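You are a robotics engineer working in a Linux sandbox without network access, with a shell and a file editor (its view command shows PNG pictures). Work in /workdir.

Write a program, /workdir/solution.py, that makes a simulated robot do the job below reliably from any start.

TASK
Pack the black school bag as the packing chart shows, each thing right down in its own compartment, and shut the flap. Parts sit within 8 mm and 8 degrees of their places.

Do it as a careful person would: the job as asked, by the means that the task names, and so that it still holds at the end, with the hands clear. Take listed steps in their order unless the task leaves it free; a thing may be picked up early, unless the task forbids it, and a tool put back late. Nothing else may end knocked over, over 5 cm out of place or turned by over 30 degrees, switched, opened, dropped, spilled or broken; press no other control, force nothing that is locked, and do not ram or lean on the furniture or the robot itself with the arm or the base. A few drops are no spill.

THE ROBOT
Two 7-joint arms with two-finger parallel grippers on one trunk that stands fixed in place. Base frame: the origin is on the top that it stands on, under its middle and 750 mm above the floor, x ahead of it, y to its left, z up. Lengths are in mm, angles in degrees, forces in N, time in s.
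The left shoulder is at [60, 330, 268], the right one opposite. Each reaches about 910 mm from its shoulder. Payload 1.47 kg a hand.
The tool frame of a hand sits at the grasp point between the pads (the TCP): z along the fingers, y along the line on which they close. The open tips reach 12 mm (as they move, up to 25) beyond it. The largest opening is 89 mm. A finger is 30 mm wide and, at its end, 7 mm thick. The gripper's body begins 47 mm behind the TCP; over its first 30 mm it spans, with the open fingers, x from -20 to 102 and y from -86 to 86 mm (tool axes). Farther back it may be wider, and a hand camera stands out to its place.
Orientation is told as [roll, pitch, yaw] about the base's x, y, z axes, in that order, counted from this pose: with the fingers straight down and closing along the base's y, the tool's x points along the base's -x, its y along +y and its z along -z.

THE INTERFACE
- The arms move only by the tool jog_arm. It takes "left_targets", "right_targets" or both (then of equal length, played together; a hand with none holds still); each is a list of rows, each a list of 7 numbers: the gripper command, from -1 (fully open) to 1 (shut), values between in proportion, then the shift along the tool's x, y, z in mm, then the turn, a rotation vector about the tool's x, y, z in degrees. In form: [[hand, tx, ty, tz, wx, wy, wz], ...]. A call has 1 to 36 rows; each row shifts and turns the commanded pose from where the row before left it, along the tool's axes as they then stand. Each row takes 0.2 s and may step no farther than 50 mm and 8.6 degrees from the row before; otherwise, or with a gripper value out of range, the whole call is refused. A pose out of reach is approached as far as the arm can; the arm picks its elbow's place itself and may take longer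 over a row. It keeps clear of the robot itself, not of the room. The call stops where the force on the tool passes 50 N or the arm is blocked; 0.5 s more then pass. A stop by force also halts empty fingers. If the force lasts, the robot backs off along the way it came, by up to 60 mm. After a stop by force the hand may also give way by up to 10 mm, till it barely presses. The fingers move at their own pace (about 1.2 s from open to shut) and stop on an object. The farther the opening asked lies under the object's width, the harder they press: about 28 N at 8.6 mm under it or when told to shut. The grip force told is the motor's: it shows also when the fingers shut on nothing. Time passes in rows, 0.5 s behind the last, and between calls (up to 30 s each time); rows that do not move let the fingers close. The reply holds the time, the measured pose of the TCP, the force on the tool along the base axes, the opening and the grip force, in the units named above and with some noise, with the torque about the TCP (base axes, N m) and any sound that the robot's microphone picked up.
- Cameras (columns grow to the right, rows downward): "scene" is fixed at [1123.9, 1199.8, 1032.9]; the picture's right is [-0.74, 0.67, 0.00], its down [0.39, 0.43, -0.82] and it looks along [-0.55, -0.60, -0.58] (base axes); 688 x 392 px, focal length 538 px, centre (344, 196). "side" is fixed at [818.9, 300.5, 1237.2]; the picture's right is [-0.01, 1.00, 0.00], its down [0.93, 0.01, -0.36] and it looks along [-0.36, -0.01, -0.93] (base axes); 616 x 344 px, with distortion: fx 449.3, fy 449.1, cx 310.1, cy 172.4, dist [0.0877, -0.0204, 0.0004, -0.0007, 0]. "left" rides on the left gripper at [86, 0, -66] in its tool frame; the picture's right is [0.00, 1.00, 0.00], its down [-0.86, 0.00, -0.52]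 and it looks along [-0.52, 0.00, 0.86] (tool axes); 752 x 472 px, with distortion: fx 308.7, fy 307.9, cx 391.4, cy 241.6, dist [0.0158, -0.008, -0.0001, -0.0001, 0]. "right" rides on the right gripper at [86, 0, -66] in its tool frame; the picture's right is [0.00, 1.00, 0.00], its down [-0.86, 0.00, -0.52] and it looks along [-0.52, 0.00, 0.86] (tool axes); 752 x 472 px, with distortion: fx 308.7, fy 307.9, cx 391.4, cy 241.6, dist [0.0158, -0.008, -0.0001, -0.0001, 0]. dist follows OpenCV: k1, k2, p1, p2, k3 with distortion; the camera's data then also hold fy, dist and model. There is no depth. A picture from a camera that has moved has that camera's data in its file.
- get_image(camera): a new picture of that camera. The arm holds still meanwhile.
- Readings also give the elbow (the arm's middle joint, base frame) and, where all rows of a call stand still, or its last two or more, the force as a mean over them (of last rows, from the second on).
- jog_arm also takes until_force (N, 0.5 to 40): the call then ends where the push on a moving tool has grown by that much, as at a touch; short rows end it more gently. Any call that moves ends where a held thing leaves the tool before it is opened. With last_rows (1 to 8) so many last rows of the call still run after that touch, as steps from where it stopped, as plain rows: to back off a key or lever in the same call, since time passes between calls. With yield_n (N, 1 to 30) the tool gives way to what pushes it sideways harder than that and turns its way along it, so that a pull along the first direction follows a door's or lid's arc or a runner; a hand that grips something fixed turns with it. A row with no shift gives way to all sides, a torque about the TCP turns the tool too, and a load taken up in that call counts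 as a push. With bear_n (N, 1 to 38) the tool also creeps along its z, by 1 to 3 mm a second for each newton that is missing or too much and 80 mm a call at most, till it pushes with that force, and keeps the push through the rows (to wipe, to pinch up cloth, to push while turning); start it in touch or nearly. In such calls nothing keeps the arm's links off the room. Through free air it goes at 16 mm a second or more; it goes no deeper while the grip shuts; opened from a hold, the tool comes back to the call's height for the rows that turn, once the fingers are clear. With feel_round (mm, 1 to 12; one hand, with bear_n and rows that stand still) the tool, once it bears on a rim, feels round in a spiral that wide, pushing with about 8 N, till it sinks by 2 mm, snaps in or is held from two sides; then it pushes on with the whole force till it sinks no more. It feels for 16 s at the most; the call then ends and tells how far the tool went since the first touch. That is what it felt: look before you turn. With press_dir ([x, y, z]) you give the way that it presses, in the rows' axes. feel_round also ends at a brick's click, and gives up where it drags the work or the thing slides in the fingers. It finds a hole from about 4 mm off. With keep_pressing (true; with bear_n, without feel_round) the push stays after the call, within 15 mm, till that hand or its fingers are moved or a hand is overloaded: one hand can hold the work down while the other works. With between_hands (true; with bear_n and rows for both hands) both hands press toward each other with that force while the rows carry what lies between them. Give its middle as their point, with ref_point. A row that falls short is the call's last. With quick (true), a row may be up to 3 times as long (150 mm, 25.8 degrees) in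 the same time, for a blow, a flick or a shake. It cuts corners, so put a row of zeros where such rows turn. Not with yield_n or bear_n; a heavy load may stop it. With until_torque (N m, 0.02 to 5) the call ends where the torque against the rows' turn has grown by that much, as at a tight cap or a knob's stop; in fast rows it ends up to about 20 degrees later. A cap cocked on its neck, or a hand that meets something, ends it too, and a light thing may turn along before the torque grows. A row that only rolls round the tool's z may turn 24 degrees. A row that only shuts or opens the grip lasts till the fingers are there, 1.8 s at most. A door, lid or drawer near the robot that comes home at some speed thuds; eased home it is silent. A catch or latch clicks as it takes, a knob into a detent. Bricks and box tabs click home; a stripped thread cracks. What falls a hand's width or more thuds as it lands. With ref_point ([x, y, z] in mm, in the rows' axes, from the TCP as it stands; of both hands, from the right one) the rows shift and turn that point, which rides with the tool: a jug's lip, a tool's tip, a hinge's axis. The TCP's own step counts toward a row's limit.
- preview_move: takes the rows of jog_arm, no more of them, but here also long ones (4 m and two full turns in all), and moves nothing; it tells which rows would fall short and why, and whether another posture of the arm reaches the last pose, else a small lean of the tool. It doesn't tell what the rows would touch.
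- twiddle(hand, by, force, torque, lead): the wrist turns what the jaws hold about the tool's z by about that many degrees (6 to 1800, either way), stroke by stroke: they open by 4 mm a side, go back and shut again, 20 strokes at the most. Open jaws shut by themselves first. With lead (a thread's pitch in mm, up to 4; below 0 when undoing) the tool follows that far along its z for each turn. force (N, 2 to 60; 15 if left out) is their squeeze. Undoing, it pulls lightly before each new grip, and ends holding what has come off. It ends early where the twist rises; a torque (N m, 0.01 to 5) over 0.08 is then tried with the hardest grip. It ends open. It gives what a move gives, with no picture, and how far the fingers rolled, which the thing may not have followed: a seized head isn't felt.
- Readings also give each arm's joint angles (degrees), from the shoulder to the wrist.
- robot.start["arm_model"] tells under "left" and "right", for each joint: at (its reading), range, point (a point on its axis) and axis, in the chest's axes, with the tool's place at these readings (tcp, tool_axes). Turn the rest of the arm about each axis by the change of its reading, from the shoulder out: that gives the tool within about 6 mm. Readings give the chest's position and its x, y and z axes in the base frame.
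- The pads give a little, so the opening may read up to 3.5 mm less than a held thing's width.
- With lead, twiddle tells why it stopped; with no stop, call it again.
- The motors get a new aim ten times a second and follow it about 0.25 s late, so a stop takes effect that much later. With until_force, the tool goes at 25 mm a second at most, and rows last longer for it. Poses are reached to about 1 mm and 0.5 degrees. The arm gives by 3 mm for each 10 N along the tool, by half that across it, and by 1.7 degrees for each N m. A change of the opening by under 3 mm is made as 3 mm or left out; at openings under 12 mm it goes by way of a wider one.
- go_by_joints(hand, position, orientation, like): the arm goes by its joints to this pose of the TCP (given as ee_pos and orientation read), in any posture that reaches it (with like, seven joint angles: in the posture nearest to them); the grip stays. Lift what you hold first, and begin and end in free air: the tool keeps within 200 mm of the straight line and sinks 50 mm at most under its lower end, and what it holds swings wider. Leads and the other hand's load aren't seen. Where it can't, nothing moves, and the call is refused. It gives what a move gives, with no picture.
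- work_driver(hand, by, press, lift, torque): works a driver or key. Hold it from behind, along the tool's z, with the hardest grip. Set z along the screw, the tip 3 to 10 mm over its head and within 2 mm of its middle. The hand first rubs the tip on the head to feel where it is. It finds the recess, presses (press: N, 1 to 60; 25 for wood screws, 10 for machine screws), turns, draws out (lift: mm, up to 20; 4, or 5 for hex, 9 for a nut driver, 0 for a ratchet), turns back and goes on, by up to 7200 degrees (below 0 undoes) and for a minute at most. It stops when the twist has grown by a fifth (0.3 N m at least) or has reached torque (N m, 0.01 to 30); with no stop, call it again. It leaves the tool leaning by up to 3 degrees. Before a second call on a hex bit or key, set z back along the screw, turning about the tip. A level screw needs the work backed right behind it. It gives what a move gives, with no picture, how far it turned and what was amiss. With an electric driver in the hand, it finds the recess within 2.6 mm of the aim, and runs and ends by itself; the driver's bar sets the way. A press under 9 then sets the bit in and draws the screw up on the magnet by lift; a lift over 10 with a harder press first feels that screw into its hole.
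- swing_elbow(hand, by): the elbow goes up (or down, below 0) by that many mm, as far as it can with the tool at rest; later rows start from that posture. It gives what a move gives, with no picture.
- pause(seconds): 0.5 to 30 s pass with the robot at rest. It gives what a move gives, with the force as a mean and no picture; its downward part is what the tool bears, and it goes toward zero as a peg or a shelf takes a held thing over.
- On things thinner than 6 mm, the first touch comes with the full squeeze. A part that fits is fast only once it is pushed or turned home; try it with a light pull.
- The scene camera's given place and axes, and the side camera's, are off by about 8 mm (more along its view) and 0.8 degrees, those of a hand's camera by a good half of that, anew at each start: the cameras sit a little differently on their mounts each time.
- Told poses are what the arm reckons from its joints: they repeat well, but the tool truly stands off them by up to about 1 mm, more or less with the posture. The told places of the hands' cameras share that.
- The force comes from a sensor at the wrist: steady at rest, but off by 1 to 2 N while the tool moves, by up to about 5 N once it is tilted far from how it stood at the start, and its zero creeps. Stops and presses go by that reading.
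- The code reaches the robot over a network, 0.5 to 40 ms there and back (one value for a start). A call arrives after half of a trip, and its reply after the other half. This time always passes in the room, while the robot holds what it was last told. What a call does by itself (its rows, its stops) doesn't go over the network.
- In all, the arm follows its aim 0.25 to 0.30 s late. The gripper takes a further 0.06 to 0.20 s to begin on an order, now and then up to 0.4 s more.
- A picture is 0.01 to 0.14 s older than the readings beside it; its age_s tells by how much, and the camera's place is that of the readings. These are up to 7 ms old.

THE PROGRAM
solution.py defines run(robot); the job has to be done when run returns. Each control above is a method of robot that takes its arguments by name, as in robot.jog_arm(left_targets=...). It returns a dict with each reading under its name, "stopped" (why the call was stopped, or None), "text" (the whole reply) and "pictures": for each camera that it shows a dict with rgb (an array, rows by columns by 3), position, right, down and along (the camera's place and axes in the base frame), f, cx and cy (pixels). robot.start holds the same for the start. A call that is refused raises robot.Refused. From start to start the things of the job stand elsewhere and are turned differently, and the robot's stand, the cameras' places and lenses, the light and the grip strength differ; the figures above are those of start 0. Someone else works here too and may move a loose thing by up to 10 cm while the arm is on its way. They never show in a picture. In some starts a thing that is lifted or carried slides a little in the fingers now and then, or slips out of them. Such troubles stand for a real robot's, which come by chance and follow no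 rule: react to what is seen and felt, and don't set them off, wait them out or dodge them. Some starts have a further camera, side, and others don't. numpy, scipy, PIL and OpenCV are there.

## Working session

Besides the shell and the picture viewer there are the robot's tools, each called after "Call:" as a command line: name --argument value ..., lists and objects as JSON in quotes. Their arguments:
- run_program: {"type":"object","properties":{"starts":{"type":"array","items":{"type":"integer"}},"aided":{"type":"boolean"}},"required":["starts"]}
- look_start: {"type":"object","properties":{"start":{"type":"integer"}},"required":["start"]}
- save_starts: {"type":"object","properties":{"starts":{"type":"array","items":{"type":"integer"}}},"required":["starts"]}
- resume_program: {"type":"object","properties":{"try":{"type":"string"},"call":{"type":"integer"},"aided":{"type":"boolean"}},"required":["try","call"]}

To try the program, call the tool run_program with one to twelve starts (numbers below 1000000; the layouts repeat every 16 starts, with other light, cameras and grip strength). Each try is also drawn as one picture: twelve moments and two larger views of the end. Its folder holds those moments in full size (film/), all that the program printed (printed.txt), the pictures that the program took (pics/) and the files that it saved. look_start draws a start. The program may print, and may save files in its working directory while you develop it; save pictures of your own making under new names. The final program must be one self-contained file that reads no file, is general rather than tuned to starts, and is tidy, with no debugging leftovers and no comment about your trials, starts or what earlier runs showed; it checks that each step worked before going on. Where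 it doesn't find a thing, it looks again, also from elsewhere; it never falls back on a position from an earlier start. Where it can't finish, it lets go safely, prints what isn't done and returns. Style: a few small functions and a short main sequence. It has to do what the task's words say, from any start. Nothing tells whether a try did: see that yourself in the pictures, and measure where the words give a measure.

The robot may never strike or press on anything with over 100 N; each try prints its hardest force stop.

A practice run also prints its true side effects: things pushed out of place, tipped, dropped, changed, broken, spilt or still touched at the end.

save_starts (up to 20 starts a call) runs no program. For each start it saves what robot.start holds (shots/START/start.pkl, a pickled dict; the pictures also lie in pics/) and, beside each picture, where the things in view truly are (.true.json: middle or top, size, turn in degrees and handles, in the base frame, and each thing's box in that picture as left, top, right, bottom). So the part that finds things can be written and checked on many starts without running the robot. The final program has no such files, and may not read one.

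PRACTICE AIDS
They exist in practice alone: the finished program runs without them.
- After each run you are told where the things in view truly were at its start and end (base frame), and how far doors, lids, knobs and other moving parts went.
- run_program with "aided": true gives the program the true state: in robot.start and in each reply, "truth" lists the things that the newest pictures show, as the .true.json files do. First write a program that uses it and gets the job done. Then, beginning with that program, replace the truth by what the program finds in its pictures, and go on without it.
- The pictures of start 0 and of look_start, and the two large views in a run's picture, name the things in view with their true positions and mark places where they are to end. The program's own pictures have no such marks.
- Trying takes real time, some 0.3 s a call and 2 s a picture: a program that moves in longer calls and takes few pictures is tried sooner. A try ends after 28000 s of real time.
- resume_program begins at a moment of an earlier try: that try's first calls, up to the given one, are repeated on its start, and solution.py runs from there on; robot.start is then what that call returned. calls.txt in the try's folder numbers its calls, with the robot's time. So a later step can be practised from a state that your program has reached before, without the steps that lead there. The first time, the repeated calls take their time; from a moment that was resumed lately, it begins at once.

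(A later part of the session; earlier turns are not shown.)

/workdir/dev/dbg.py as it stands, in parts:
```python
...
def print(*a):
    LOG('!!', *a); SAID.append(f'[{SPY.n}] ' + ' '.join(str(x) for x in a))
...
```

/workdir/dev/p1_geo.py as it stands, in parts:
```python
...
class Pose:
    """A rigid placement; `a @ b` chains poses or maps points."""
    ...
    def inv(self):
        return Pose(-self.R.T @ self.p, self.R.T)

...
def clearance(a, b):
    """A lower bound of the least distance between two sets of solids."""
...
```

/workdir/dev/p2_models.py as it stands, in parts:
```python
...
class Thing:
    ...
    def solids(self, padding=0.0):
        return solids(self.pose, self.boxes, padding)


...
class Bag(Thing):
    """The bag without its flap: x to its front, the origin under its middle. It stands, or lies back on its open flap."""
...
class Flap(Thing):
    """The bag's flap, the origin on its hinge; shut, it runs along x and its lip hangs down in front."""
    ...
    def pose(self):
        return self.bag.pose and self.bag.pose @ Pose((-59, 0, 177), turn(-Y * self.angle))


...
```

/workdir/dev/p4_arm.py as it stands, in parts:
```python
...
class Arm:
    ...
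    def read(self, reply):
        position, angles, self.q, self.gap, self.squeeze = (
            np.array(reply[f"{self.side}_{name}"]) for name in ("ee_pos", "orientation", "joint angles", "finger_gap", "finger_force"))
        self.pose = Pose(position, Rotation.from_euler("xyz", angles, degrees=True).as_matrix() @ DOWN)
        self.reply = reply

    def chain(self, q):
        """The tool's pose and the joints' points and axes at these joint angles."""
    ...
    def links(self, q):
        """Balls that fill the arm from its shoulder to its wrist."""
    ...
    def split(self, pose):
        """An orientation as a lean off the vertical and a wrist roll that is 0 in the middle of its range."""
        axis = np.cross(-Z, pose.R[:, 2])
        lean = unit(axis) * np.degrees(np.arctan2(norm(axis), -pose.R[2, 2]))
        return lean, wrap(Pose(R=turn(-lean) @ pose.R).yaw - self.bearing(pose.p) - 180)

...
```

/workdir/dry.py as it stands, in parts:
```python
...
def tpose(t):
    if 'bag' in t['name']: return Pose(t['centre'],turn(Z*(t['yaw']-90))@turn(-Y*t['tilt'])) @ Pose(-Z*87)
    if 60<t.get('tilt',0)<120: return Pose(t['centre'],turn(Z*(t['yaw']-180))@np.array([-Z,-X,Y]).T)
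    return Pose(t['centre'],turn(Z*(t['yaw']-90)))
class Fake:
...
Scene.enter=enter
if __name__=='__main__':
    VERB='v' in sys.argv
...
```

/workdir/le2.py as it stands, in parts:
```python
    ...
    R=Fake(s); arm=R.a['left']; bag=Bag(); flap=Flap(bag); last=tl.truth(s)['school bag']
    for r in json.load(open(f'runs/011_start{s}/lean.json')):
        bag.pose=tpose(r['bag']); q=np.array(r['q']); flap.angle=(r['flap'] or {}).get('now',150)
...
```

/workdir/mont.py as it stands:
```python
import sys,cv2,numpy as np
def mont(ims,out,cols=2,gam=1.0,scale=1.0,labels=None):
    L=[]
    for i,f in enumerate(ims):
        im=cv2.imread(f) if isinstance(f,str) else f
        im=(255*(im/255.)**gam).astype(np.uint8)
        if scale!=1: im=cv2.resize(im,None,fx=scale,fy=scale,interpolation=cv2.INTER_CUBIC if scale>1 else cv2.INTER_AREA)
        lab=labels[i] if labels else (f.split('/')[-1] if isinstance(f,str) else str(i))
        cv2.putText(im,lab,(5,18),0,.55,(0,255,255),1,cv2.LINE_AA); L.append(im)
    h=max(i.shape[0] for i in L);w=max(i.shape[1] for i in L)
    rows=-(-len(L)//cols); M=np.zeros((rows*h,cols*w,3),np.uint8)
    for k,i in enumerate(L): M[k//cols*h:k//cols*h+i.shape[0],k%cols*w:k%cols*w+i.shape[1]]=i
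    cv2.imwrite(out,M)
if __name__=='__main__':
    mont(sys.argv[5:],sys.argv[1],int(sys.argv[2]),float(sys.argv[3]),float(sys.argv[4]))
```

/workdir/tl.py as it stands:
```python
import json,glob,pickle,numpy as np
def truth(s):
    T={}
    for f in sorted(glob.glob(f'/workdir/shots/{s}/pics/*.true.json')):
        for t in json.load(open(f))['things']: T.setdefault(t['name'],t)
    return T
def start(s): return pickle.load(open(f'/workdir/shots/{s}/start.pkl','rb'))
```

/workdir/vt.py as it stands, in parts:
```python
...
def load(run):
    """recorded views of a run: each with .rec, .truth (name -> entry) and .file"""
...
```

```bash
cd /workdir && cut -c1-230 runs/012_start0/log.txt | head -30; echo; grep -v "^  \[" runs/012_start1/log.txt | grep -v "^     T" | cut -c1-200 | head -40
```

```text
  [1] 1.0 jog_ L [372.5, 274.1, 419.6] [-0.1, -0.1, 0.0] F[-0.1, -0.2, 0.2] gap 88.8 q[73, -41, -36, 110, -24, 103, -142] 
  [2] 2.0 jog_ R [548.9, -329.7, 420.5] [0.0, -0.2, 0.0] F[-0.1, 0.0, -0.3] gap 88.8 q[114, -29, -87, 77, -30, 102, -159] 
  [3] 4.1 go_b L [362.5, 245.4, 450.4] [0.3, 17.8, 100.1] F[0.0, -0.1, 0.2] gap 88.8 q[3, -32, -1, 112, 17, 96, -75] 
recognise school bag False 0.3 None  
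     T school bag -> [342.0, 229.0, 87.0] 89.0 0 
     T school bag flap -> [204.0, 233.0, 240.0] None None 150.0
  [5] 8.2 go_b L [362.1, 446.7, 450.5] [-0.1, 18.3, 99.8] F[-0.2, -0.1, 0.2] gap 88.8 q[-34, -20, -1, 101, 17, 106, -111] ['the left upper arm leant on something, up to 10 N']
recognise school bag False 0.3 None  
  [7] 16.4 go_b R [361.8, 45.0, 450.4] [0.0, 17.9, 100.0] F[-0.4, -0.1, 0.0] gap 88.8 q[60, 22, -3, 49, -13, 121, 132] ['the left upper arm leant on something, up to 5 N']
recognise school bag False 0.3 None  
!! survey: the left arm finds no free way
  [9] 19.8 jog_ L [362.1, 445.4, 450.5] [0.0, 18.1, 99.8] F[-0.1, 0.0, 0.4] gap 88.8 q[-34, -21, -1, 101, 17, 106, -110] 
  [10] 20.5 jog_ R [361.8, 45.0, 450.3] [0.1, 17.9, 100.1] F[-0.5, 0.1, -0.1] gap 88.8 q[60, 23, -3, 49, -13, 121, 132] 
  [11] 22.0 go_b L [362.4, 245.1, 450.7] [0.1, 17.7, 100.0] F[0.4, -0.5, 0.5] gap 88.8 q[3, -32, -1, 112, 17, 96, -75] 
recognise school bag False 0.3 None  
  [13] 26.4 go_b L [361.3, 446.2, 450.2] [0.0, 18.2, 99.9] F[-0.1, 0.0, 0.2] gap 88.8 q[-34, -21, 0, 101, 17, 106, -111] ['the left upper arm leant on something, up to 6 N']
recognise school bag False 0.3 None  
  [15] 29.4 go_b R [361.8, 45.0, 450.3] [0.1, 17.9, 100.1] F[-0.3, 0.0, -0.1] gap 88.8 q[60, 22, -3, 49, -13, 121, 132] 
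recognise school bag False 0.3 None  
!! survey: the left arm finds no free way
  [17] 33.2 jog_ L [362.0, 445.4, 450.6] [0.1, 18.1, 99.9] F[0.0, -0.2, 0.3] gap 88.8 q[-34, -21, 0, 101, 17, 106, -111] 
  [18] 34.0 jog_ R [361.8, 45.0, 450.3] [0.1, 17.9, 100.1] F[-0.4, -0.1, 0.0] gap 88.8 q[60, 22, -3, 49, -13, 121, 132] 
  [19] 35.5 go_b L [362.0, 244.5, 450.8] [0.0, 18.0, 100.0] F[0.0, 0.0, 0.2] gap 88.8 q[3, -32, -1, 112, 17, 96, -75] 
recognise school bag False 0.3 None  
  [21] 39.7 go_b L [361.6, 446.1, 450.5] [0.0, 18.2, 99.9] F[-0.1, 0.1, 0.1] gap 88.8 q[-34, -21, 0, 101, 17, 106, -111] 
recognise school bag False 0.3 None  
  [23] 42.6 go_b R [361.8, 45.1, 450.3] [0.1, 17.9, 100.1] F[-0.3, 0.1, 0.0] gap 88.8 q[60, 23, -3, 49, -13, 121, 132] 
recognise school bag False 0.3 None  
!! survey: the left arm finds no free way
!! Not done: nothing is packed.

recognise school bag True 0.4 [332.4 177.6   0. ] [ 0.  -0.  -2.2] ['4:0.49'] err [  3.4 -36.4   0. ] yaw 88.0 tilt 0
calibrated [328.8 199.1   0. ] [ 0.  -0.  -3.1] err [ -0.2 -14.9   0. ] yaw 88.0 tilt 0 [ 2.6  3.7 11.5 -0.3 -0.1  0.8] [ 1.8  1.4 -9.1  0.  -0.4  0.8]
recognise red dictionary True 0.79 [361.2 490.3  54.3] [0.  0.1 2.2] ['21:0.91', '23:0.86'] err [0.2 0.3 0.3] yaw 93.0 tilt 0
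recognise flowered pencil case True 0.55 [439.9 502.3  21. ] [-71.1  68.2  71. ] ['21:0.85', '23:0.69'] err [-1.1 -0.7  1. ] yaw -177.0 tilt 90
recognise teal flask False 0.3 None  
recognise pencil tin False 0.3 None  
recognise green exercise book False 0.3 None  
recognise beige reading book False 0.3 None  
recognise white magazine False 0.3 None  
recognise document case False 0.3 None  
recognise teal flask False 0.3 None  
recognise pencil tin False 0.3 None  
recognise green exercise book True 0.66 [ 416.1 -124.6   79. ] [ -0.2  -0.2 -13. ] ['27:0.78', '29:0.78'] err [ 0.1 -0.6 -1. ] yaw 78.0 tilt 0
recognise beige reading book True 0.76 [ 368.9 -113.1   83. ] [ -0.    0.3 -13. ] ['27:0.83', '29:0.89'] err [-0.1  0.9 -0. ] yaw 78.0 tilt 0
recognise white magazine True 0.79 [ 322.6 -102.3   86. ] [ -0.2  -0.  -13. ] ['27:0.88', '29:0.91'] err [-0.4  1.7  0. ] yaw 78.0 tilt 0
recognise document case True 0.64 [275.8 -91.5  88.5] [ -0.1   0.  -12.8] ['27:0.85', '29:0.76'] err [-0.2  2.5 -0.5] yaw 78.0 tilt 0
recognise red dictionary True 0.89 [361.9 489.9  54. ] [-0.   0.   2.2] ['33:0.92', '35:0.86'] err [ 0.9 -0.1  0. ] yaw 93.0 tilt 0
follow take red dictionary 0.79 [361.9 489.8  54.5] [ 0.2 -0.1  2.3] ['38:0.79'] err [ 0.9 -0.2  0.5] yaw 93.0 tilt 0
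follow take red dictionary 0.83 [361.8 489.8  54.7] [ 0.2 -0.1  2.2] ['40:0.83'] err [ 0.8 -0.2  0.7] yaw 93.0 tilt 0
follow regard red dictionary 0.8 [380.5 118.8 251. ] [ 0.   0.1 -3.4] ['45:0.69', '46:0.87'] err [-0.5 -0.2  1. ] yaw 87.0 tilt 0
follow track_bag school bag 0.9 [330.1 211.8   0. ] [-0.  -0.  -2.9] ['45:0.92', '46:0.81'] err [ 1.1 -2.2  0. ] yaw 88.0 tilt 0
regard red dictionary slide [-0.5 -0.4 -0.4 -0.1  0.  -0.5] err [-0.6  0.1  0.7] yaw 87.0 tilt 0 bag err [ 1.  -2.1  0. ] yaw 88.0 tilt 0
follow regard red dictionary 0.77 [382.1 131.4 186.7] [ 0.   0.1 -2.9] ['49:0.58', '50:0.88'] err [-0.9 -0.6  0.7] yaw 88.0 tilt 0
follow track_bag school bag 0.85 [329.6 211.8   0. ] [-0.  -0.  -2.7] ['49:0.84', '50:0.81'] err [ 0.6 -2.2  0. ] yaw 88.0 tilt 0
regard red dictionary slide [-0.2 -0.5  0.6  0.1 -0.1 -0.2] err [-0.9 -0.5  0.7] yaw 88.0 tilt 0 bag err [ 0.6 -2.   0. ] yaw 88.0 tilt 0
lower red dictionary True [-0.3 -0.   1.1  0.1 -0.  -0.2] err [-0.4 -0.5  1.1] yaw 88.0 tilt 0
follow track_bag school bag 0.94 [329.6 212.    0. ] [-0.  -0.  -2.7] ['58:0.95', '59:0.90'] err [ 0.6 -2.   0. ] yaw 88.0 tilt 0
follow seated red dictionary 0.8 [381.9 132.4  92.8] [-0.1  0.1 -3. ] ['58:0.68', '59:0.81'] err [-0.1  0.4  2.8] yaw 88.0 tilt 0
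seated red dictionary True [ 0.   1.   2.8 -0.1  0.1 -0.2] err [-0.1  0.4  2.8] yaw 88.0 tilt 0
recognise flowered pencil case True 0.57 [441.7 503.3  20.9] [-70.9  68.3  70.8] ['62:0.78', '64:0.73'] err [0.7 0.3 0.9] yaw -177.0 tilt 90
follow take flowered pencil case 0.75 [441.9 505.2  22. ] [-71.   68.2  70.9] ['67:0.75'] err [0.9 2.2 2. ] yaw -177.0 tilt 90
follow take flowered pencil case 0.82 [441.2 504.3  20.5] [-71.   68.1  71. ] ['69:0.82'] err [0.2 1.3 0.5] yaw -177.0 tilt 90
follow regard flowered pencil case 0.58 [440.9 547.4 143.1] [  1.4  -0.5 134.8] ['75:0.65', '76:0.39'] err [-0.1 -1.6  1.1] yaw -135.0 tilt 0
regard flowered pencil case slide [-0.4 -0.2 -1.4  0.2 -1.1  0. ] err [-0.1 -1.6  1.1] yaw -135.0 tilt 0 bag err [-0.4 -2.   0. ] yaw 88.0 tilt 0
recognise flowered pencil case True 0.6 [441.5 548.4  83. ] [  0.1   0.  133.1] ['84:0.87', '86:0.76'] err [ 0.5  0.4 -0. ] yaw -135.0 tilt 0
follow take flowered pencil case 0.67 [442.7 549.6  82.7] [  0.2  -0.1 133.9] ['89:0.67'] err [ 1.7  1.6 -0.3] yaw -135.0 tilt 0
follow take flowered pencil case 0.73 [442.5 549.3  82.6] [  0.3  -0.  134.2] ['91:0.73'] err [ 1.5  1.3 -0.4] yaw -135.0 tilt 0
follow regard flowered pencil case 0.78 [364.4 329.1 278.3] [ 0.3 -0.1 -2.9] ['97:0.65', '98:0.82'] err [ 0.4 -0.9 -0.7] yaw 87.0 tilt 0
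follow track_bag school bag 0.81 [328.9 212.6   0. ] [-0.  -0.  -2.9] ['97:0.90', '98:0.40'] err [-1.1 -1.4  0. ] yaw 88.0 tilt 0
regard flowered pencil case slide [ 0.4  0.  -0.2  0.1  0.1  0. ] err [ 0.5 -1.3 -1.1] yaw 87.0 tilt 0 bag err [-1.4 -1.2  0. ] yaw 88.0 tilt 0
```

```bash
cd /workdir && L=runs/012_start1/log.txt; grep -E "^  \[(6[5-9]|7[0-4])\]" $L | cut -c1-230; echo; tail -16 $L | cut -c1-260; grep -E "^(recog|seated|lower|!!)" $L | tail -n +21 | cut -c1-170
```

```text
  [65] 120.8 go_b L [438.9, 568.8, 166.2] [0.1, 33.9, 92.3] F[-0.2, -1.1, -0.6] gap 89.0 q[-7, 22, -44, 106, 36, 88, -151] 
  [66] 121.9 jog_ L [439.1, 568.5, 166.0] [0.1, 33.9, 92.3] F[-0.2, -1.2, -0.9] gap 73.9 q[-7, 22, -44, 106, 36, 88, -151] 
  [68] 123.2 jog_ L [439.3, 568.8, 81.6] [0.1, 34.0, 92.3] F[-0.7, -1.1, -0.5] gap 73.9 q[-9, 31, -41, 109, 43, 80, -158] ['the left upper arm leant on something, up to 5 N']
  [70] 125.9 jog_ L [440.4, 568.3, 38.4] [-0.2, 33.9, 92.1] F[-0.1, -1.4, -0.8] gap 73.9 q[-11, 36, -38, 110, 46, 76, -161] ['the left upper arm leant on something, up to 37 N', 'hardest press of base, trunk or arm so far: 37 N']
  [71] 128.0 jog_ L [440.3, 568.8, 37.6] [-0.4, 34.0, 92.2] F[0.0, -1.1, 0.9] gap 54.1 q[-11, 36, -38, 110, 46, 76, -161] ['the left upper arm leant on something, up to 34 N', 'hardest press of base, trunk or arm so far: 37 N']
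  [72] 131.0 jog_ L [440.5, 568.5, 327.5] [-0.3, 33.9, 92.2] F[0.3, -1.4, -1.3] gap 54.1 q[-8, 16, -46, 88, 33, 108, -140] ['the left upper arm leant on something, up to 24 N', 'hardest press of base, trunk or arm so far: 37 N']
  [73] 133.9 go_b L [453.1, 537.3, 349.0] [0.3, -55.7, 134.3] F[-0.8, -0.1, -0.5] gap 54.1 q[-6, 15, 2, 90, -43, 112, -53] ['hardest press of base, trunk or arm so far: 37 N']
  [74] 135.5 jog_ L [453.1, 536.3, 209.6] [-0.4, -55.9, 134.8] F[-0.8, 0.0, -0.7] gap 54.1 q[-7, 21, 1, 103, -41, 97, -40] ['hardest press of base, trunk or arm so far: 37 N']

  [301] 465.1 jog_ R [283.8, 183.0, 330.9] [-0.6, 0.3, -92.3] F[0.1, 0.1, 0.0] gap 89.0 q[57, 17, 12, 79, -3, 84, -19] ['hardest press of base, trunk or arm so far: 37 N']
  [302] 469.6 go_b R [178.0, 25.3, 342.1] [0.1, 32.8, -93.2] F[0.3, 0.0, -0.5] gap 89.0 q[140, -75, -43, 143, -58, 74, 28] ['hardest press of base, trunk or arm so far: 37 N']
  [303] 471.1 jog_ R [177.9, 25.6, 221.6] [0.1, 32.7, -93.2] F[0.4, -0.2, -0.4] gap 89.0 q[134, -79, -60, 158, -75, 62, 32] ['hardest press of base, trunk or arm so far: 37 N']
     T school bag -> [328.0, 216.0, 87.0] 87.0 0 
     T frosted document case -> [282.0, 185.0, 87.0] 87.0 0 
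     T white magazine -> [305.0, 182.0, 84.0] 87.0 0 
     T beige reading book -> [327.0, 184.0, 81.0] 87.0 0 
     T green exercise book -> [348.0, 184.0, 78.0] 86.0 0 
     T red dictionary -> [379.0, 133.0, 90.0] 87.0 0 
     T small teal flask -> [308.0, 334.0, 84.0] 42.0 0 
     T school bag flap -> [190.0, 223.0, 240.0] None None 149.7
  [304] 473.8 jog_ R [178.1, 67.4, 221.4] [0.2, 33.0, -92.1] F[0.1, -3.3, -1.0] gap 89.0 q[143, -73, -65, 151, -78, 59, 34] ['stopped in row 8 (right hand): the force on the tool changed by as much as was asked; the ', 'hardest press of base, trunk or arm so f
  [305] 477.7 jog_ R [338.1, 11.5, 215.4] [0.1, 33.0, -93.3] F[0.3, 0.0, -0.5] gap 89.0 q[128, -83, -71, 142, -74, 63, 6] ['hardest press of base, trunk or arm so far: 37 N']
  [306] 479.2 jog_ R [337.1, 11.9, 350.6] [0.1, 33.0, -93.3] F[0.3, 0.1, -0.7] gap 89.0 q[134, -76, -53, 128, -58, 75, 6] ['hardest press of base, trunk or arm so far: 37 N']
flap 1 150.0
!! Done.
lower flowered pencil case True [ 0.4 -0.7 -0.2  0.  -0.   0.2] err [ 0.1 -1.4 -0.2] yaw 87.0 tilt 0
seated flowered pencil case True [-0.1 -1.1  0.1  0.2  0.1 -0.1] err [ 0.6 -0.7  0.1] yaw 87.0 tilt 0
recognise teal flask True 0.37 [294.  561.1  83.3] [ 0.1 -0.1 53.9] ['114:0.81', '116:0.74'] err [2.  2.1 1.3] yaw 93.0 tilt 0
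lower teal flask True [-1.1 -0.8 31.4  0.1  0.2  0.2] err [0.8 0.3 1.4] yaw 38.0 tilt 0
seated teal flask True [-0.3 -0.9  1.4  1.  -0.3 -0.1] err [0.6 1.1 1.4] yaw 42.0 tilt 0
recognise pencil tin False 0.3 None  
recognise pencil tin True 0.47 [ 463.2 -135.6   85.4] [ -0.1  -0.1 -13.4] ['149:0.62', '151:0.75'] err [ 0.2 -1.6 -2.6] yaw 78.0 tilt 0
lower pencil tin True [-0.9  2.   0.1  0.1  0.3 -0. ] err [-1.1 -0.9  0.1] yaw 87.0 tilt 0
seated pencil tin True [-0.1 -0.1 -3.5  0.  -1.  -0.6] err [ 0.5 -3.1 -3.5] yaw 87.0 tilt 0
recognise green exercise book True 0.81 [ 415.7 -123.5   79.5] [ -0.2  -0.  -13.1] ['178:0.86', '180:0.79'] err [-0.3  0.5 -0.5] yaw 78.0 tilt 0
lower green exercise book True [-1.2  1.7  6.6  0.2  0.1 -0.1] err [-0.8 -0.4 -0.4] yaw 87.0 tilt 1
seated green exercise book True [-0.6 -0.2 -1.5 -0.2 -0.3 -0.4] err [-0.1 -3.1 -1.5] yaw 87.0 tilt 0
recognise beige reading book True 0.78 [ 368.7 -113.4   83.4] [ -0.1   0.2 -13. ] ['207:0.72', '209:0.88'] err [-0.3  0.6  0.4] yaw 78.0 tilt 0
lower beige reading book True [ 0.7  0.3 16.9 -0.1 -0.2 -0.2] err [-1.  -0.2 -0.1] yaw 87.0 tilt 0
seated beige reading book True [ 0.5 -0.3 -1.2 -0.4  0.4 -0.2] err [-0.8 -1.3 -1.2] yaw 87.0 tilt 0
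recognise white magazine True 0.89 [ 322.  -103.1   86.2] [ -0.1   0.1 -13. ] ['236:0.79', '238:0.67'] err [-1.   0.9  0.2] yaw 78.0 tilt 0
lower white magazine False [ -0.    0.4 115.7  -0.1  -0.1   0.1] err [-0.8  1.4 -0.3] yaw 87.0 tilt 0
lower white magazine True [-0.3  0.6 20.6 -0.1 -0.1 -0.1] err [-0.2  1.5  2.6] yaw 87.0 tilt 0
seated white magazine True [ 0.6 -1.4 -1.6  0.3  0.3 -0. ] err [-1.3  1.6 -1.6] yaw 88.0 tilt 0
recognise document case True 0.72 [275.3 -93.6  88. ] [ -0.1  -0.  -13.1] ['274:0.54', '276:0.57'] err [-0.7  0.4 -1. ] yaw 78.0 tilt 0
lower document case True [-1.6  0.  37.7  0.   0.2  0.1] err [-0.6  1.1 -0.3] yaw 88.0 tilt 1
seated document case True [ 3.7 -0.  -1.5 -0.3  0.1 -0.4] err [-0.3  0.  -1.5] yaw 87.0 tilt 0
!! Done.
```

```bash
cd /workdir && ls runs/012_start0/pics | head; python mont.py v/a.png 2 0.7 0.9 runs/012_start0/pics/00[1-3]_*[tf].png runs/012_start1/pics/001_left.png; ls runs/012_start1/pics | tail -3
```

```text
000_left.json
000_left.png
000_right.json
000_right.png
000_scene.json
000_scene.png
000_side.json
000_side.png
004_left.json
004_left.png
338_right.png
346_left.json
346_left.png[ WARN:0@0.008] global loadsave.cpp:275 findDecoder imread_('runs/012_start0/pics/00[1-3]_*[tf].png'): can't open/read file: check file path/integrity
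Traceback (most recent call last):
  File "/workdir/mont.py", line 15, in <module>
    mont(sys.argv[5:],sys.argv[1],int(sys.argv[2]),float(sys.argv[3]),float(sys.argv[4]))
    ~~~~^^^^^^^^^^^^^^^^^^^^^^^^^^^^^^^^^^^^^^^^^^^^^^^^^^^^^^^^^^^^^^^^^^^^^^^^^^^^^^^^^
  File "/workdir/mont.py", line 6, in mont
    im=(255*(im/255.)**gam).astype(np.uint8)
             ~~^~~~~
TypeError: unsupported operand type(s) for /: 'NoneType' and 'float'
```

```bash
cd /workdir && ls runs/012_start0/pics/*.png | head -8; ls runs/012_start1/pics/*.png | head -7; python mont.py v/a.png 2 0.7 0.9 $(ls runs/012_start0/pics/*.png | grep -v 000_ | head -2) $(ls runs/012_start1/pics/*.png | grep -v 000_ | head -1) runs/012_start1/pics/346_left.png
```

```text
runs/012_start0/pics/000_left.png
runs/012_start0/pics/000_right.png
runs/012_start0/pics/000_scene.png
runs/012_start0/pics/000_side.png
runs/012_start0/pics/004_left.png
runs/012_start0/pics/007_left.png
runs/012_start0/pics/010_right.png
runs/012_start0/pics/015_left.png
runs/012_start1/pics/000_left.png
runs/012_start1/pics/000_right.png
runs/012_start1/pics/000_scene.png
runs/012_start1/pics/000_side.png
runs/012_start1/pics/004_left.png
runs/012_start1/pics/007_left.png
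runs/012_start1/pics/009_left.png
```

View /workdir/v/a.png

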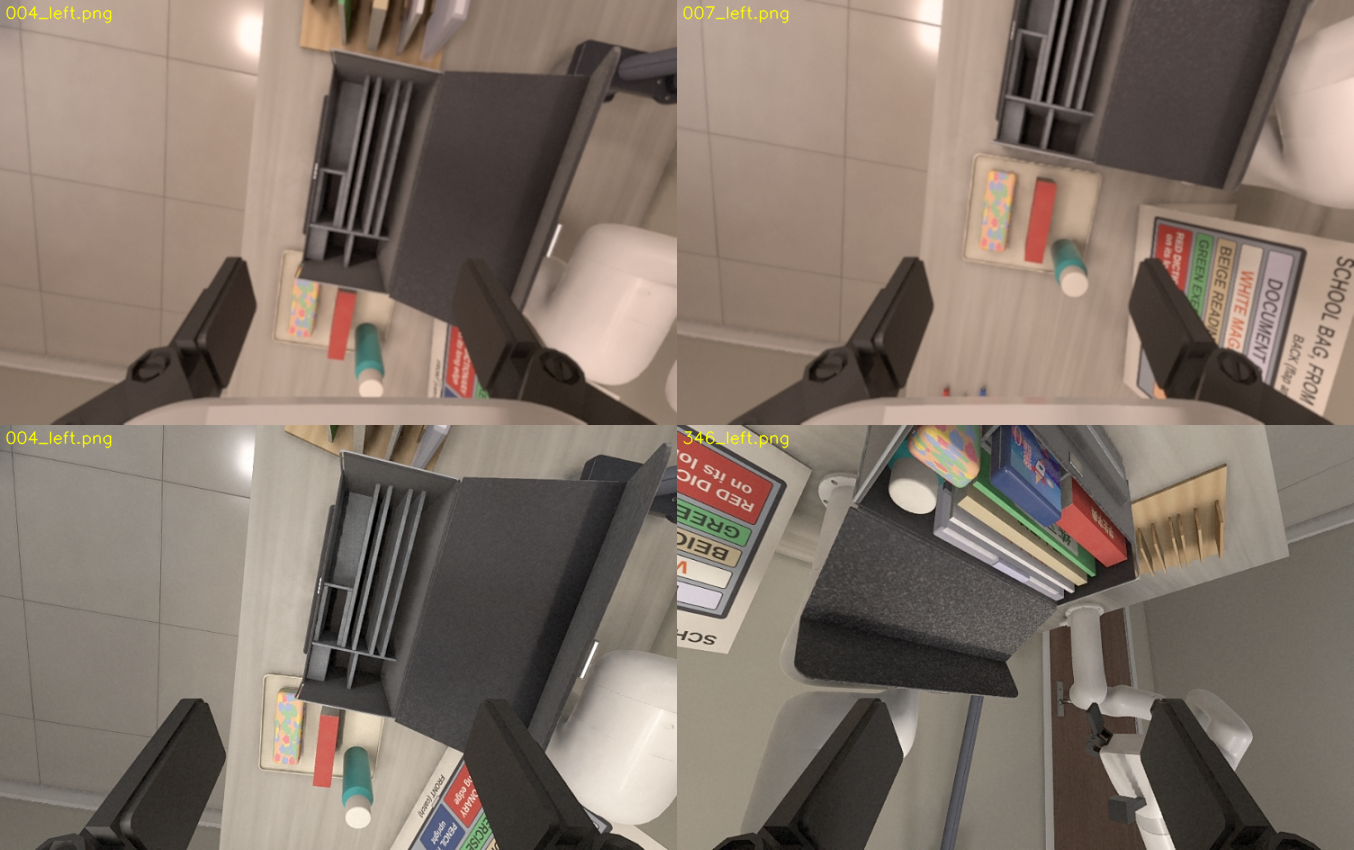

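```bash
cd /workdir && export OMP_NUM_THREADS=1; grep -n "def shut_flap" -A32 dev_010/p5_job.py | head -50; for n in 1 8; do python d1.py $n lead_flap 1 7 | cut -c1-250; done; python - <<'E'
exec(open('/workdir/dry.py').read().split("if __name__")[0])
R=Fake(1); arm=R.a['left']; bag=Bag(); flap=Flap(bag); bag.pose=R.T['school bag']
for q in ([-7,22,-44,106,36,88,-151],[-9, 31, -41, 109, 43, 80, -158],[-11, 36, -38, 110, 46, 76, -161]):
    q=np.array(q,float); _,points,axes=arm.chain(q); bulge,up=arm.sense*axes[1:3]; fw=np.cross(bulge,up)
    g=np.array([(x,y,1.5) for x in range(60,148,3) for y in range(-155,156,3)]+[(147,y,z) for z in range(-80,2,3) for y in range(-155,156,3)])
    L=(flap.pose@g-points[0])@np.array([bulge,up,fw]).T
    print(q,np.array([clearance(l[None],flap.solids()) for l in arm.links(q)[:13]]))
    for u in (50,80,110,140,170,200): 
        m=L[abs(L[:,1]-u)<8]
        if len(m): k=norm(m[:,[0,2]],axis=1).argmin(); print('   u',u,m[k],end='')
    print(); print('   elbow',(points[3]-points[0])@np.array([bulge,up,fw]).T)
E
```

```text
252:def shut_flap(scene):
253-    """Take the flap's right edge loosely between the fingers and lead it down."""
254-    arm = scene.right
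255-
256-    def hand(angle, out, yaw, lean):
257-        hinge = scene.bag.pose @ Pose((-59, 0, 177), turn(-Y * angle))
258-        return Pose(hinge @ (90, -152 - out, 0), (scene.bag.pose @ hand_pose((0, 0, 0), yaw, lean)).R)
259-
260-    def routes():
261-        for yaw, lean in ((90, -45), (-90, 45), (90, -58), (-90, 58)):
262-            poses = [hand(150, 45, yaw, lean).raised(120), hand(150, 45, yaw, lean)] + [hand(a, 0, yaw, lean) for a in range(150, 24, -25)]
263-            yield poses + [hand(25, 50, yaw, lean)], (yaw, lean)
264-    scene.watch(scene.left)
265-    arm.open_to(FULL_GAP)
266-    poses, tag = scene.enter(arm, routes(), scene.flap)
267-    LOG('flap', tag)
268-    arm.move(poses[1])
269-    arm.move(*poses[2:-1], step=8, until_force=10)
270-    arm.move(poses[-1], step=10)
271-    arm.move(arm.aim.raised(100))
272-    scene.picture(scene.left)
273-
274-
275-def run(robot):
276-    try:
277-        main(Scene(Spy(robot)))
278-    finally:
279-        DUMP()
280-
281-
282-def main(scene):
283-    survey(scene)
284-    for item in scene.items:
0 hand 24 @ 9 / 12 56:ik@3[ 63. -47.   5. 166.  47.  24. 123.] 81:ik@2[ 82. -52. -17. 164.   5.  25. 154.] 31:17@0b11j-56.0s17 68:ik@2[ 70. -50.  -4. 163.  26.  27. 139.] 6:-31@3b11j-67.0s-21 156:-38@3b9j99.0s-64
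1 hand 24 @ 9 / 12 56:ik@3[ 63. -47.   5. 166.  47.  24. -57.] 81:ik@2[ 82. -52. -17. 164.   5.  25. -26.] 31:17@0b11j-56.0s17 106:ik@2[104. -62. -40. 161. -41.  32.   7.] 94:ik@2[ 93. -56. -30. 163. -20.  26.  -8.] 68:ik@2[ 70. -50.  -4. 163.  26.  
2 hand 25 @ 9 / 12 61:60@0b0j-45.0s24 86:60@0b0j-47.0s32 36:48@0b11j-48.0s35 73:60@0b0j-45.0s26 11:-7@2b11j-58.0s0 161:-27@3b9j87.0s-63
3 hand 25 @ 9 / 12 61:60@0b0j-45.0s28 86:60@0b0j-47.0s32 36:47@0b11j-48.0s36 111:60@0b0j-56.0s31 99:60@0b0j-51.0s36 73:60@0b0j-45.0s29
4 hand 24 @ 9 / 12 50:ik@1[ 50. -57.  12. 162.  67.  35. 110.] 25:ik@2[ 27. -63.  30. 165.  87.  52.  97.] 62:ik@1[ 62. -56.   4. 164.  56.  26. 117.] 0:ik@2[  2. -79.  40. 166.  97.  79.  98.] 150:ik@1[ 150.  100. -144.  161.  105.  116.  105.]
5 hand 24 @ 9 / 12 50:ik@1[ 50. -57.  12. 162.  67.  35. -70.] 25:ik@2[ 27. -63.  30. 165.  87.  52. -83.] 100:ik@1[100. -68. -42. 165. -45.  21.   7.] 62:ik@1[ 62. -56.   4. 164.  56.  26. -63.] 112:ik@1[112. -78. -49. 163. -65.  33.  21.] 125:ik@2[
6 hand 35 @ 9 / 12 61:ik@2[ 64. -53.   5. 162.  35.  32. 137.] 86:ik@2[ 86. -55. -17. 163.  -4.  27. 165.] 36:ik@3[ 41. -55.  27. 163.  66.  41. 115.] 73:ik@2[ 75. -53.  -5. 163.  18.  28. 149.] 11:-37@3b11j-70.0s-27 161:ik@3[ 167.   97. -135.  161. 
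0 hand 24 @ 9 / 12 44:ik@3[ 48. -52.   7. 166.  53.  39. 108.] 69:ik@2[ 70. -56. -14. 164.  20.  34. 134.] 19:ik@3[ 21. -58.  26. 164.  70.  58.  97.] 94:ik@2[ 92. -65. -37. 164. -22.  35. 164.] 82:ik@2[ 81. -60. -26. 164.  -1.  32. 149.] 56:ik@2[ 57
1 hand 24 @ 9 / 12 44:ik@3[ 48. -52.   7. 166.  53.  39. -72.] 69:ik@2[ 70. -56. -14. 164.  20.  34. -46.] 19:ik@3[ 21. -58.  26. 164.  70.  58. -83.] 94:ik@2[ 92. -65. -37. 164. -22.  35. -16.] 82:ik@2[ 81. -60. -26. 164.  -1.  32. -31.] 56:ik@2[ 57
2 hand 25 @ 9 / 12 51:60@0b0j-48.0s27 76:ik@3[ 76. -49. -18. 161.   4.  38. 147.] 26:29@1b11j-51.0s30 89:60@0b0j-54.0s38 63:60@0b0j-49.0s27 1:-11@3b11j-61.0s3
3 hand 25 @ 9 / 12 51:60@0b0j-48.0s30 76:ik@3[ 76. -49. -18. 161.   4.  38. -34.] 26:29@1b11j-51.0s31 101:60@0b0j-59.0s42 89:60@0b0j-54.0s36 63:60@0b0j-49.0s28
4 hand 24 @ 9 / 12 36:ik@1[ 36. -61.   9. 162.  67.  52. 100.] 61:ik@1[ 61. -61.  -7. 165.  47.  35. 114.] 11:ik@1[ 11. -66.  22. 161.  78.  73.  94.] 48:ik@1[ 48. -60.   2. 163.  59.  43. 105.] -14:ik@2[-12. -80.  35. 166.  93.  95.  89.] 136:ik@1[ 
5 hand 24 @ 9 / 12 36:ik@1[ 36. -61.   9. 162.  67.  52. -80.] 61:ik@1[ 61. -61.  -7. 165.  47.  35. -66.] 11:ik@2[ 12. -66.  25. 166.  83.  70. -91.] 48:ik@1[ 48. -60.   2. 163.  59.  43. -75.] 98:ik@1[ 98. -79. -46. 166. -39.  31.  -7.] 111:ik@1[11
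6 hand 35 @ 9 / 12 48:ik@2[ 50. -58.   6. 162.  44.  46. 121.] 73:ik@2[ 73. -61. -14. 164.  14.  36. 143.] 23:ik@3[ 26. -63.  25. 165.  67.  58. 104.] 86:ik@2[ 85. -64. -25. 165.  -7.  35. 158.] 60:ik@2[ 61. -59.  -3. 163.  32.  40. 130.] -2:ik@3[  1
[  -7.   22.  -44.  106.   36.   88. -151.] [20. 26. 29. 36. 44. 60. 42. 60. 60. 60. 60. 60. 60.]
   u 50 [ 13.  45. -90.]   u 80 [ 13.  74. -95.]
   elbow [-36. 293. -38.]
[  -9.   31.  -41.  109.   43.   80. -158.] [17. 24. 20. 27. 28. 40. 25. 60. 60. 60. 60. 60. 60.]
   u 50 [ 14.  55. -82.]   u 80 [ 14.  85. -82.]   u 110 [ 13. 110. -82.]
   elbow [-34. 293. -40.]
[ -11.   36.  -38.  110.   46.   76. -161.] [14. 23. 14. 23. 19. 28. 16. 60. 60. 60. 60. 60. 60.]
   u 50 [ 13.  56. -78.]   u 80 [ 14.  86. -75.]   u 110 [ 14. 116. -72.]
   elbow [-32. 293. -41.]
```

```bash
cd /workdir && python - <<'E'
import pickle
R=pickle.load(open('runs/012_start1/recs.pkl','rb'))
for r in R:
    if 55<r['call']<90: print(r['call'],r['side'],[(t['name'][-8:],t['centre'],t.get('yaw'),t.get('tilt'),t.get('now')) for t in r['truth'] if 'bag' in t['name']])
E
ls runs/012_start1/film; grep -n "leant" runs/010_start*/printed.txt | cut -c1-250 | head
```

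```text
58 right [('hool bag', [329.0, 214.0, 87.0], 88.0, 0, None), ('bag flap', [191.0, 219.0, 240.0], None, None, 150.0)]
59 left [('hool bag', [329.0, 214.0, 87.0], 88.0, 0, None), ('bag flap', [191.0, 219.0, 240.0], None, None, 150.0)]
62 left [('hool bag', [329.0, 214.0, 87.0], 88.0, 0, None), ('bag flap', [191.0, 219.0, 240.0], None, None, 150.0)]
64 left [('hool bag', [329.0, 214.0, 87.0], 88.0, 0, None), ('bag flap', [191.0, 219.0, 240.0], None, None, 150.0)]
67 left [('hool bag', [329.0, 214.0, 87.0], 88.0, 0, None), ('bag flap', [191.0, 219.0, 240.0], None, None, 150.0)]
69 left [('hool bag', [329.0, 214.0, 87.0], 88.0, 0, None), ('bag flap', [191.0, 219.0, 240.0], None, None, 150.0)]
75 right [('hool bag', [330.0, 214.0, 87.0], 88.0, 0, None), ('bag flap', [192.0, 220.0, 240.0], None, None, 150.0)]
76 left [('hool bag', [330.0, 214.0, 87.0], 88.0, 0, None), ('bag flap', [192.0, 220.0, 240.0], None, None, 150.0)]
84 left [('hool bag', [330.0, 214.0, 87.0], 88.0, 0, None), ('bag flap', [192.0, 220.0, 240.0], None, None, 150.0)]
86 left [('hool bag', [330.0, 214.0, 87.0], 88.0, 0, None), ('bag flap', [192.0, 220.0, 240.0], None, None, 150.0)]
89 left [('hool bag', [330.0, 214.0, 87.0], 88.0, 0, None), ('bag flap', [192.0, 220.0, 240.0], None, None, 150.0)]
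00_0s.png
01_31s.png
02_51s.png
03_77s.png
04_111s.png
05_135s.png
06_183s.png
07_214s.png
08_269s.png
09_339s.png
10_405s.png
11_479s.png
runs/010_start3/printed.txt:83:  [67] 97.3 jog_arm L [482.7, 522.8, 189.5] [-0.1, -50.6, 179.8] F[-1.6, -0.6, -0.1] gap 75.2/0.1 q[2, 48, -31, 65, 0, 118, -30] {}['the left upper arm leant on something, up to 21 N']
runs/010_start3/printed.txt:84:  [68] 98.4 jog_arm L [482.7, 522.0, 290.0] [-0.1, -50.4, 179.8] F[-1.7, -0.4, 0.4] gap 75.2/0.1 q[-2, 48, -32, 48, -3, 134, -35] {}['the left upper arm leant on something, up to 22 N']
runs/010_start3/printed.txt:85:  [69] 99.5 jog_arm L [481.8, 523.5, 288.5] [-0.1, -50.7, -179.9] F[-1.4, -0.6, 0.5] gap 88.8/0.0 q[-2, 48, -32, 48, -3, 134, -35] {}['the left upper arm leant on something, up to 26 N']
runs/010_start3/printed.txt:87:  [70] 101.6 go_by_joints L [422.2, 523.4, 331.4] [-0.2, -2.1, -179.8] F[-0.8, -0.2, 0.3] gap 88.8/0.1 q[0, -13, -24, 112, -6, 82, -22] {}['the left upper arm leant on something, up to 16 N']
runs/010_start4/printed.txt:79:  [64] 91.8 jog_arm L [454.3, 495.4, 155.6] [0.0, -68.4, 135.0] F[-0.5, -0.4, -0.9] gap 54.0/27.7 q[15, 35, -17, 100, -36, 99, -37] {}['the left upper arm leant on something, up to 21 N']
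runs/010_start4/printed.txt:81:  [65] 94.2 jog_arm L [454.6, 494.8, 145.1] [-0.3, -67.8, 135.3] F[-1.1, -0.3, -0.5] gap 54.0/27.3 q[14, 36, -16, 100, -36, 98, -36] {'stopped': "stopped in row 9 (left hand): the force on the tool changed by as much as
runs/010_start4/printed.txt:83:  [66] 95.5 jog_arm L [454.5, 495.4, 145.5] [-0.9, -68.2, 135.8] F[-0.8, -0.3, 0.3] gap 75.3/0.0 q[14, 36, -16, 100, -36, 98, -36] {'hardest press of base, trunk or arm so far': '36 N'}['the left upper arm leant on some
runs/010_start4/printed.txt:85:  [67] 97.5 jog_arm L [460.8, 481.5, 163.1] [-1.5, -67.7, 136.2] F[-1.0, -0.2, 0.3] gap 75.3/0.1 q[15, 35, -16, 98, -35, 101, -36] {'stopped': 'stopped in row 4 (left hand): the arm was blocked (upper arm on something o
runs/010_start5/printed.txt:24:  [22] 35.0 go_by_joints L [364.6, 487.3, 273.1] [0.2, -2.1, 179.1] F[-0.3, -0.1, 0.1] gap 88.8/0.2 q[24, -34, -41, 132, -22, 79, -7] {}['the left upper arm leant on something, up to 10 N']
runs/010_start5/printed.txt:29:  [24] 38.0 go_by_joints L [358.8, 487.9, 217.4] [-0.2, -0.1, -90.8] F[0.1, 0.2, 0.1] gap 88.8/0.0 q[44, -53, -57, 139, -42, 80, 99] {}['the left upper arm leant on something, up to 11 N']
```

View /workdir/runs/012_start1/film.png

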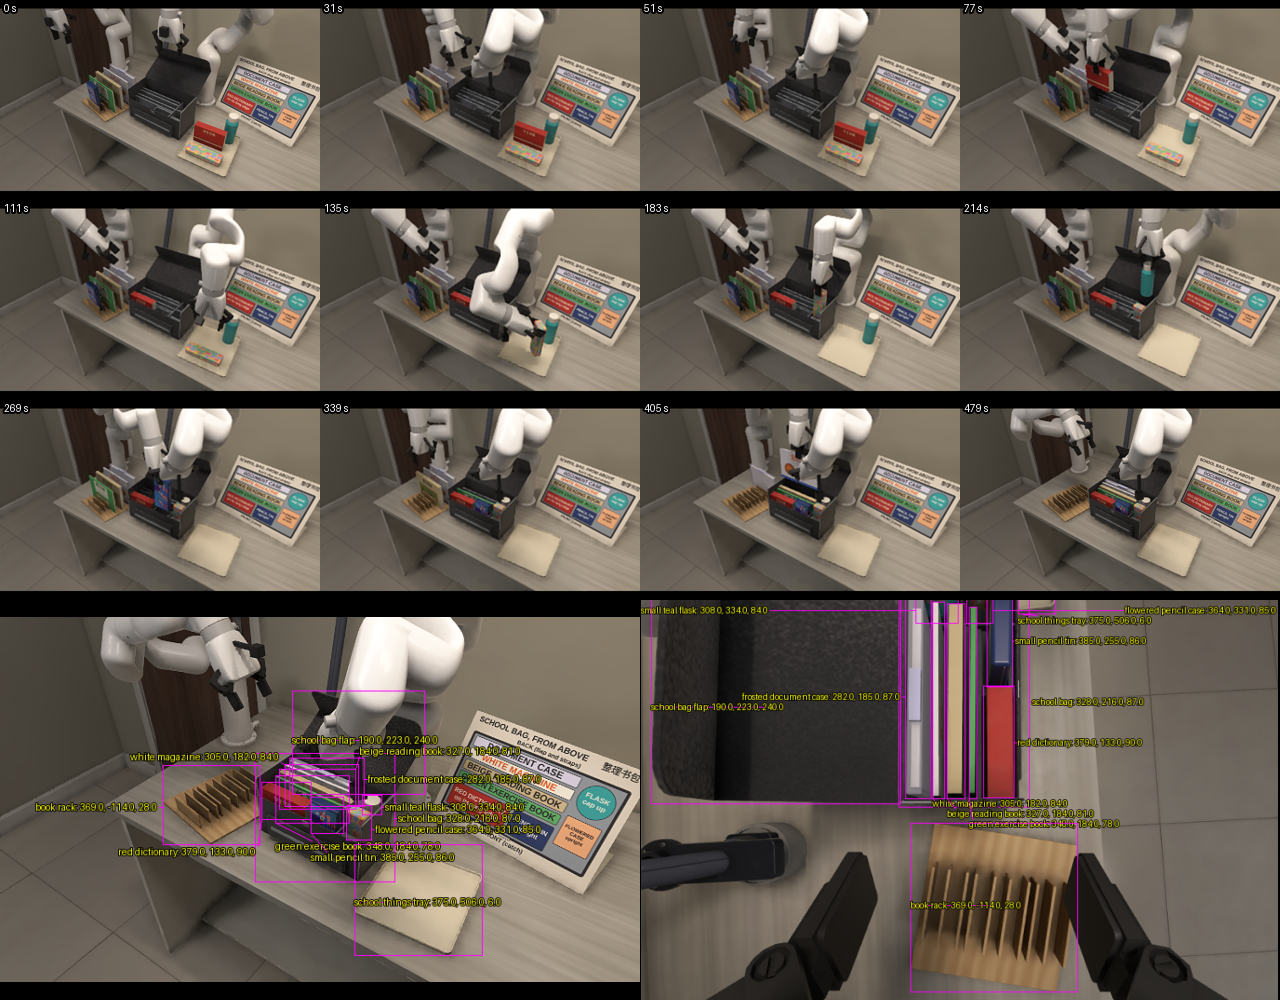

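```bash
cd /workdir && cat > le3.py <<'E'
exec(open('/workdir/dry.py').read().split("if __name__")[0])
import json,re
D=[]
def add(s,bagt,q,touch,ang=150,tag=''):
    arm=ARM.setdefault(s,Fake(s).a['left']); bag=Bag(); flap=Flap(bag); bag.pose=tpose(bagt); flap.angle=ang
    q=np.r_[q,np.zeros(7-len(q))]; _,points,axes=arm.chain(q); bulge,up=arm.sense*axes[1:3]; fw=np.cross(bulge,up)
    F=Pose(points[0],np.array([bulge,up,fw]).T).inv()@flap.pose
    D.append((s,q[:3],touch,F,tag))
ARM={}
for s in (4,5):
    last=tl.truth(s)['school bag']
    for r in json.load(open(f'runs/011_start{s}/lean.json')):
        ang=(r['flap'] or {}).get('now',150); moved=norm(np.subtract(r['bag']['centre'],last['centre']))>1.5; last=r['bag']
        add(s,r['bag'],np.array(r['q']),bool(moved or ang<149.5 or (r['leant'] and r['q'][1]>50)),ang,'exp')
for s,q,t in ((1,(-9,31,-41),'5N'),(1,(-11,36,-38),'37N'),(3,(2,48,-31),'21N'),(3,(-2,48,-32),'22N'),(4,(15,35,-17),'21N'),(4,(14,36,-16),'36N')):
    add(s,tl.truth(s)['school bag'],np.array(q),True,150,t)
add(1,tl.truth(1)['school bag'],np.array((-7,22,-44)),False,150,'')
if __name__=='__main__':
  for s,q,touch,F,tag in D:
    if q[1]>20:
        E=F@np.array([(147,y,-80) for y in range(-155,156)]); 
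        print(s,q,'T' if touch else ' ',tag,*[E[abs(E[:,0]-b).argmin()] for b in (-40,0,40,80,120)],'mid',F@(147,0,-80))
E
OMP_NUM_THREADS=1 python le3.py | sed 's/  */ /g'
```

```text
4 [35. 22. 0.] exp [ -40. 103. -116.] [ 0. 107. -127.] [ 40. 112. -139.] [ 80. 116. -149.] [ 120. 121. -161.] mid [ -8. 107. -125.]
4 [35. 28. 1.] exp [ -40. 114. -105.] [ 0. 120. -116.] [ 40. 125. -127.] [ 80. 131. -137.] [ 120. 136. -148.] mid [ -8. 118. -114.]
4 [35. 34. 1.] exp [-40. 124. -93.] [ -0. 131. -103.] [ 40. 138. -113.] [ 80. 145. -123.] [ 120. 151. -133.] mid [ -9. 130. -101.]
4 [35. 40. 1.] exp [-40. 134. -79.] [ -0. 142. -88.] [ 40. 149. -97.] [ 80. 157. -107.] [ 120. 165. -116.] mid [ -9. 140. -86.]
4 [35. 44. 1.] exp [-40. 139. -69.] [ -0. 147. -78.] [ 40. 156. -87.] [ 80. 164. -95.] [ 120. 173. -104.] mid [ -9. 146. -76.]
4 [35. 51. 1.] T exp [-40. 147. -51.] [ 0. 156. -59.] [ 40. 166. -67.] [ 80. 175. -74.] [120. 184. -82.] mid [ -8. 154. -57.]
5 [10. 22. 1.] exp [-26. 90. -85.] [ -0. 93. -92.] [ 40. 98. -103.] [ 80. 102. -115.] [ 120. 107. -126.] mid [ 122. 107. -126.]
5 [10. 28. 1.] exp [-26. 99. -75.] [ 0. 103. -82.] [ 40. 108. -93.] [ 80. 114. -103.] [ 120. 120. -114.] mid [ 122. 120. -114.]
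5 [10. 34. 1.] exp [-26. 106. -64.] [ 0. 111. -71.] [ 40. 118. -80.] [ 80. 124. -90.] [ 120. 131. -100.] mid [ 122. 131. -101.]
5 [10. 41. 1.] exp [-27. 113. -51.] [ 0. 118. -57.] [ 40. 126. -67.] [ 80. 134. -76.] [120. 142. -85.] mid [122. 142. -85.]
5 [10. 38. 1.] exp [-27. 111. -56.] [ -0. 116. -62.] [ 40. 123. -72.] [ 80. 131. -81.] [120. 138. -91.] mid [122. 139. -91.]
5 [35. 22. 1.] exp [ -40. 97. -100.] [ -0. 109. -131.] [ 40. 122. -162.] [ 80. 134. -192.] [ 120. 146. -223.] mid [ 37. 121. -160.]
5 [34. 28. 1.] exp [-40. 107. -90.] [ -0. 122. -119.] [ 40. 138. -148.] [ 80. 153. -177.] [ 120. 169. -206.] mid [ 38. 137. -146.]
5 [35. 34. 1.] exp [-40. 116. -77.] [ -0. 134. -105.] [ 40. 153. -132.] [ 80. 172. -159.] [ 120. 191. -187.] mid [ 37. 152. -130.]
5 [35. 40. 1.] exp [-40. 123. -66.] [ 0. 145. -91.] [ 40. 166. -117.] [ 80. 187. -142.] [ 120. 209. -168.] mid [ 37. 164. -115.]
5 [35. 47. -0.] exp [-40. 131. -50.] [ 0. 155. -73.] [ 40. 180. -96.] [ 80. 204. -119.] [ 120. 229. -141.] mid [ 36. 177. -94.]
5 [35. 52. -0.] T exp [-40. 135. -38.] [ 0. 161. -59.] [ 40. 188. -79.] [ 80. 214. -100.] [ 120. 241. -120.] mid [ 36. 185. -77.]
1 [ -9. 31. -41.] T 5N [-23. 113. -88.] [ 0. 111. -84.] [ 40. 107. -77.] [ 80. 103. -71.] [120. 99. -64.] mid [129. 98. -62.]
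1 [-11. 36. -38.] T 37N [-19. 121. -78.] [ -0. 118. -75.] [ 40. 113. -67.] [ 80. 107. -60.] [120. 102. -52.] mid [132. 100. -50.]
3 [ 2. 48. -31.] T 21N [-40. 149. -65.] [ 0. 148. -63.] [ 40. 146. -62.] [ 80. 145. -61.] [120. 143. -59.] mid [102. 144. -60.]
3 [ -2. 48. -32.] T 22N [-40. 152. -67.] [ 0. 148. -64.] [ 40. 145. -61.] [ 80. 141. -57.] [120. 137. -54.] mid [112. 138. -55.]
4 [ 15. 35. -17.] T 21N [-40. 111. -68.] [ -0. 112. -70.] [ 40. 113. -71.] [ 80. 114. -73.] [120. 115. -75.] mid [ 68. 114. -73.]
4 [ 14. 36. -16.] T 36N [-40. 112. -66.] [ -0. 113. -68.] [ 40. 114. -69.] [ 80. 115. -70.] [120. 115. -71.] mid [ 70. 114. -70.]
1 [ -7. 22. -44.] [ -28. 98. -104.] [ -0. 96. -99.] [ 40. 94. -94.] [ 80. 91. -88.] [120. 89. -82.] mid [125. 89. -81.]
```

```bash
cd /workdir && python - <<'E'
import cv2,glob,numpy as np
from mont import mont
a=sorted(glob.glob('runs/010_start1/pics/*left.png'))[-1]; b=sorted(glob.glob('runs/010_start3/pics/*left.png'))[-1]
c=cv2.imread('runs/012_start0/pics/004_left.png')[180:400,520:752]; d=cv2.imread('runs/012_start1/pics/004_left.png')[160:380,520:752]
up=lambda i:cv2.resize(i,None,fx=2.1,fy=2.1,interpolation=cv2.INTER_CUBIC)
mont([a,b,up(c),up(d)],'v/a.png',2,.7,.85)
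E
```

```text
(no output)
```

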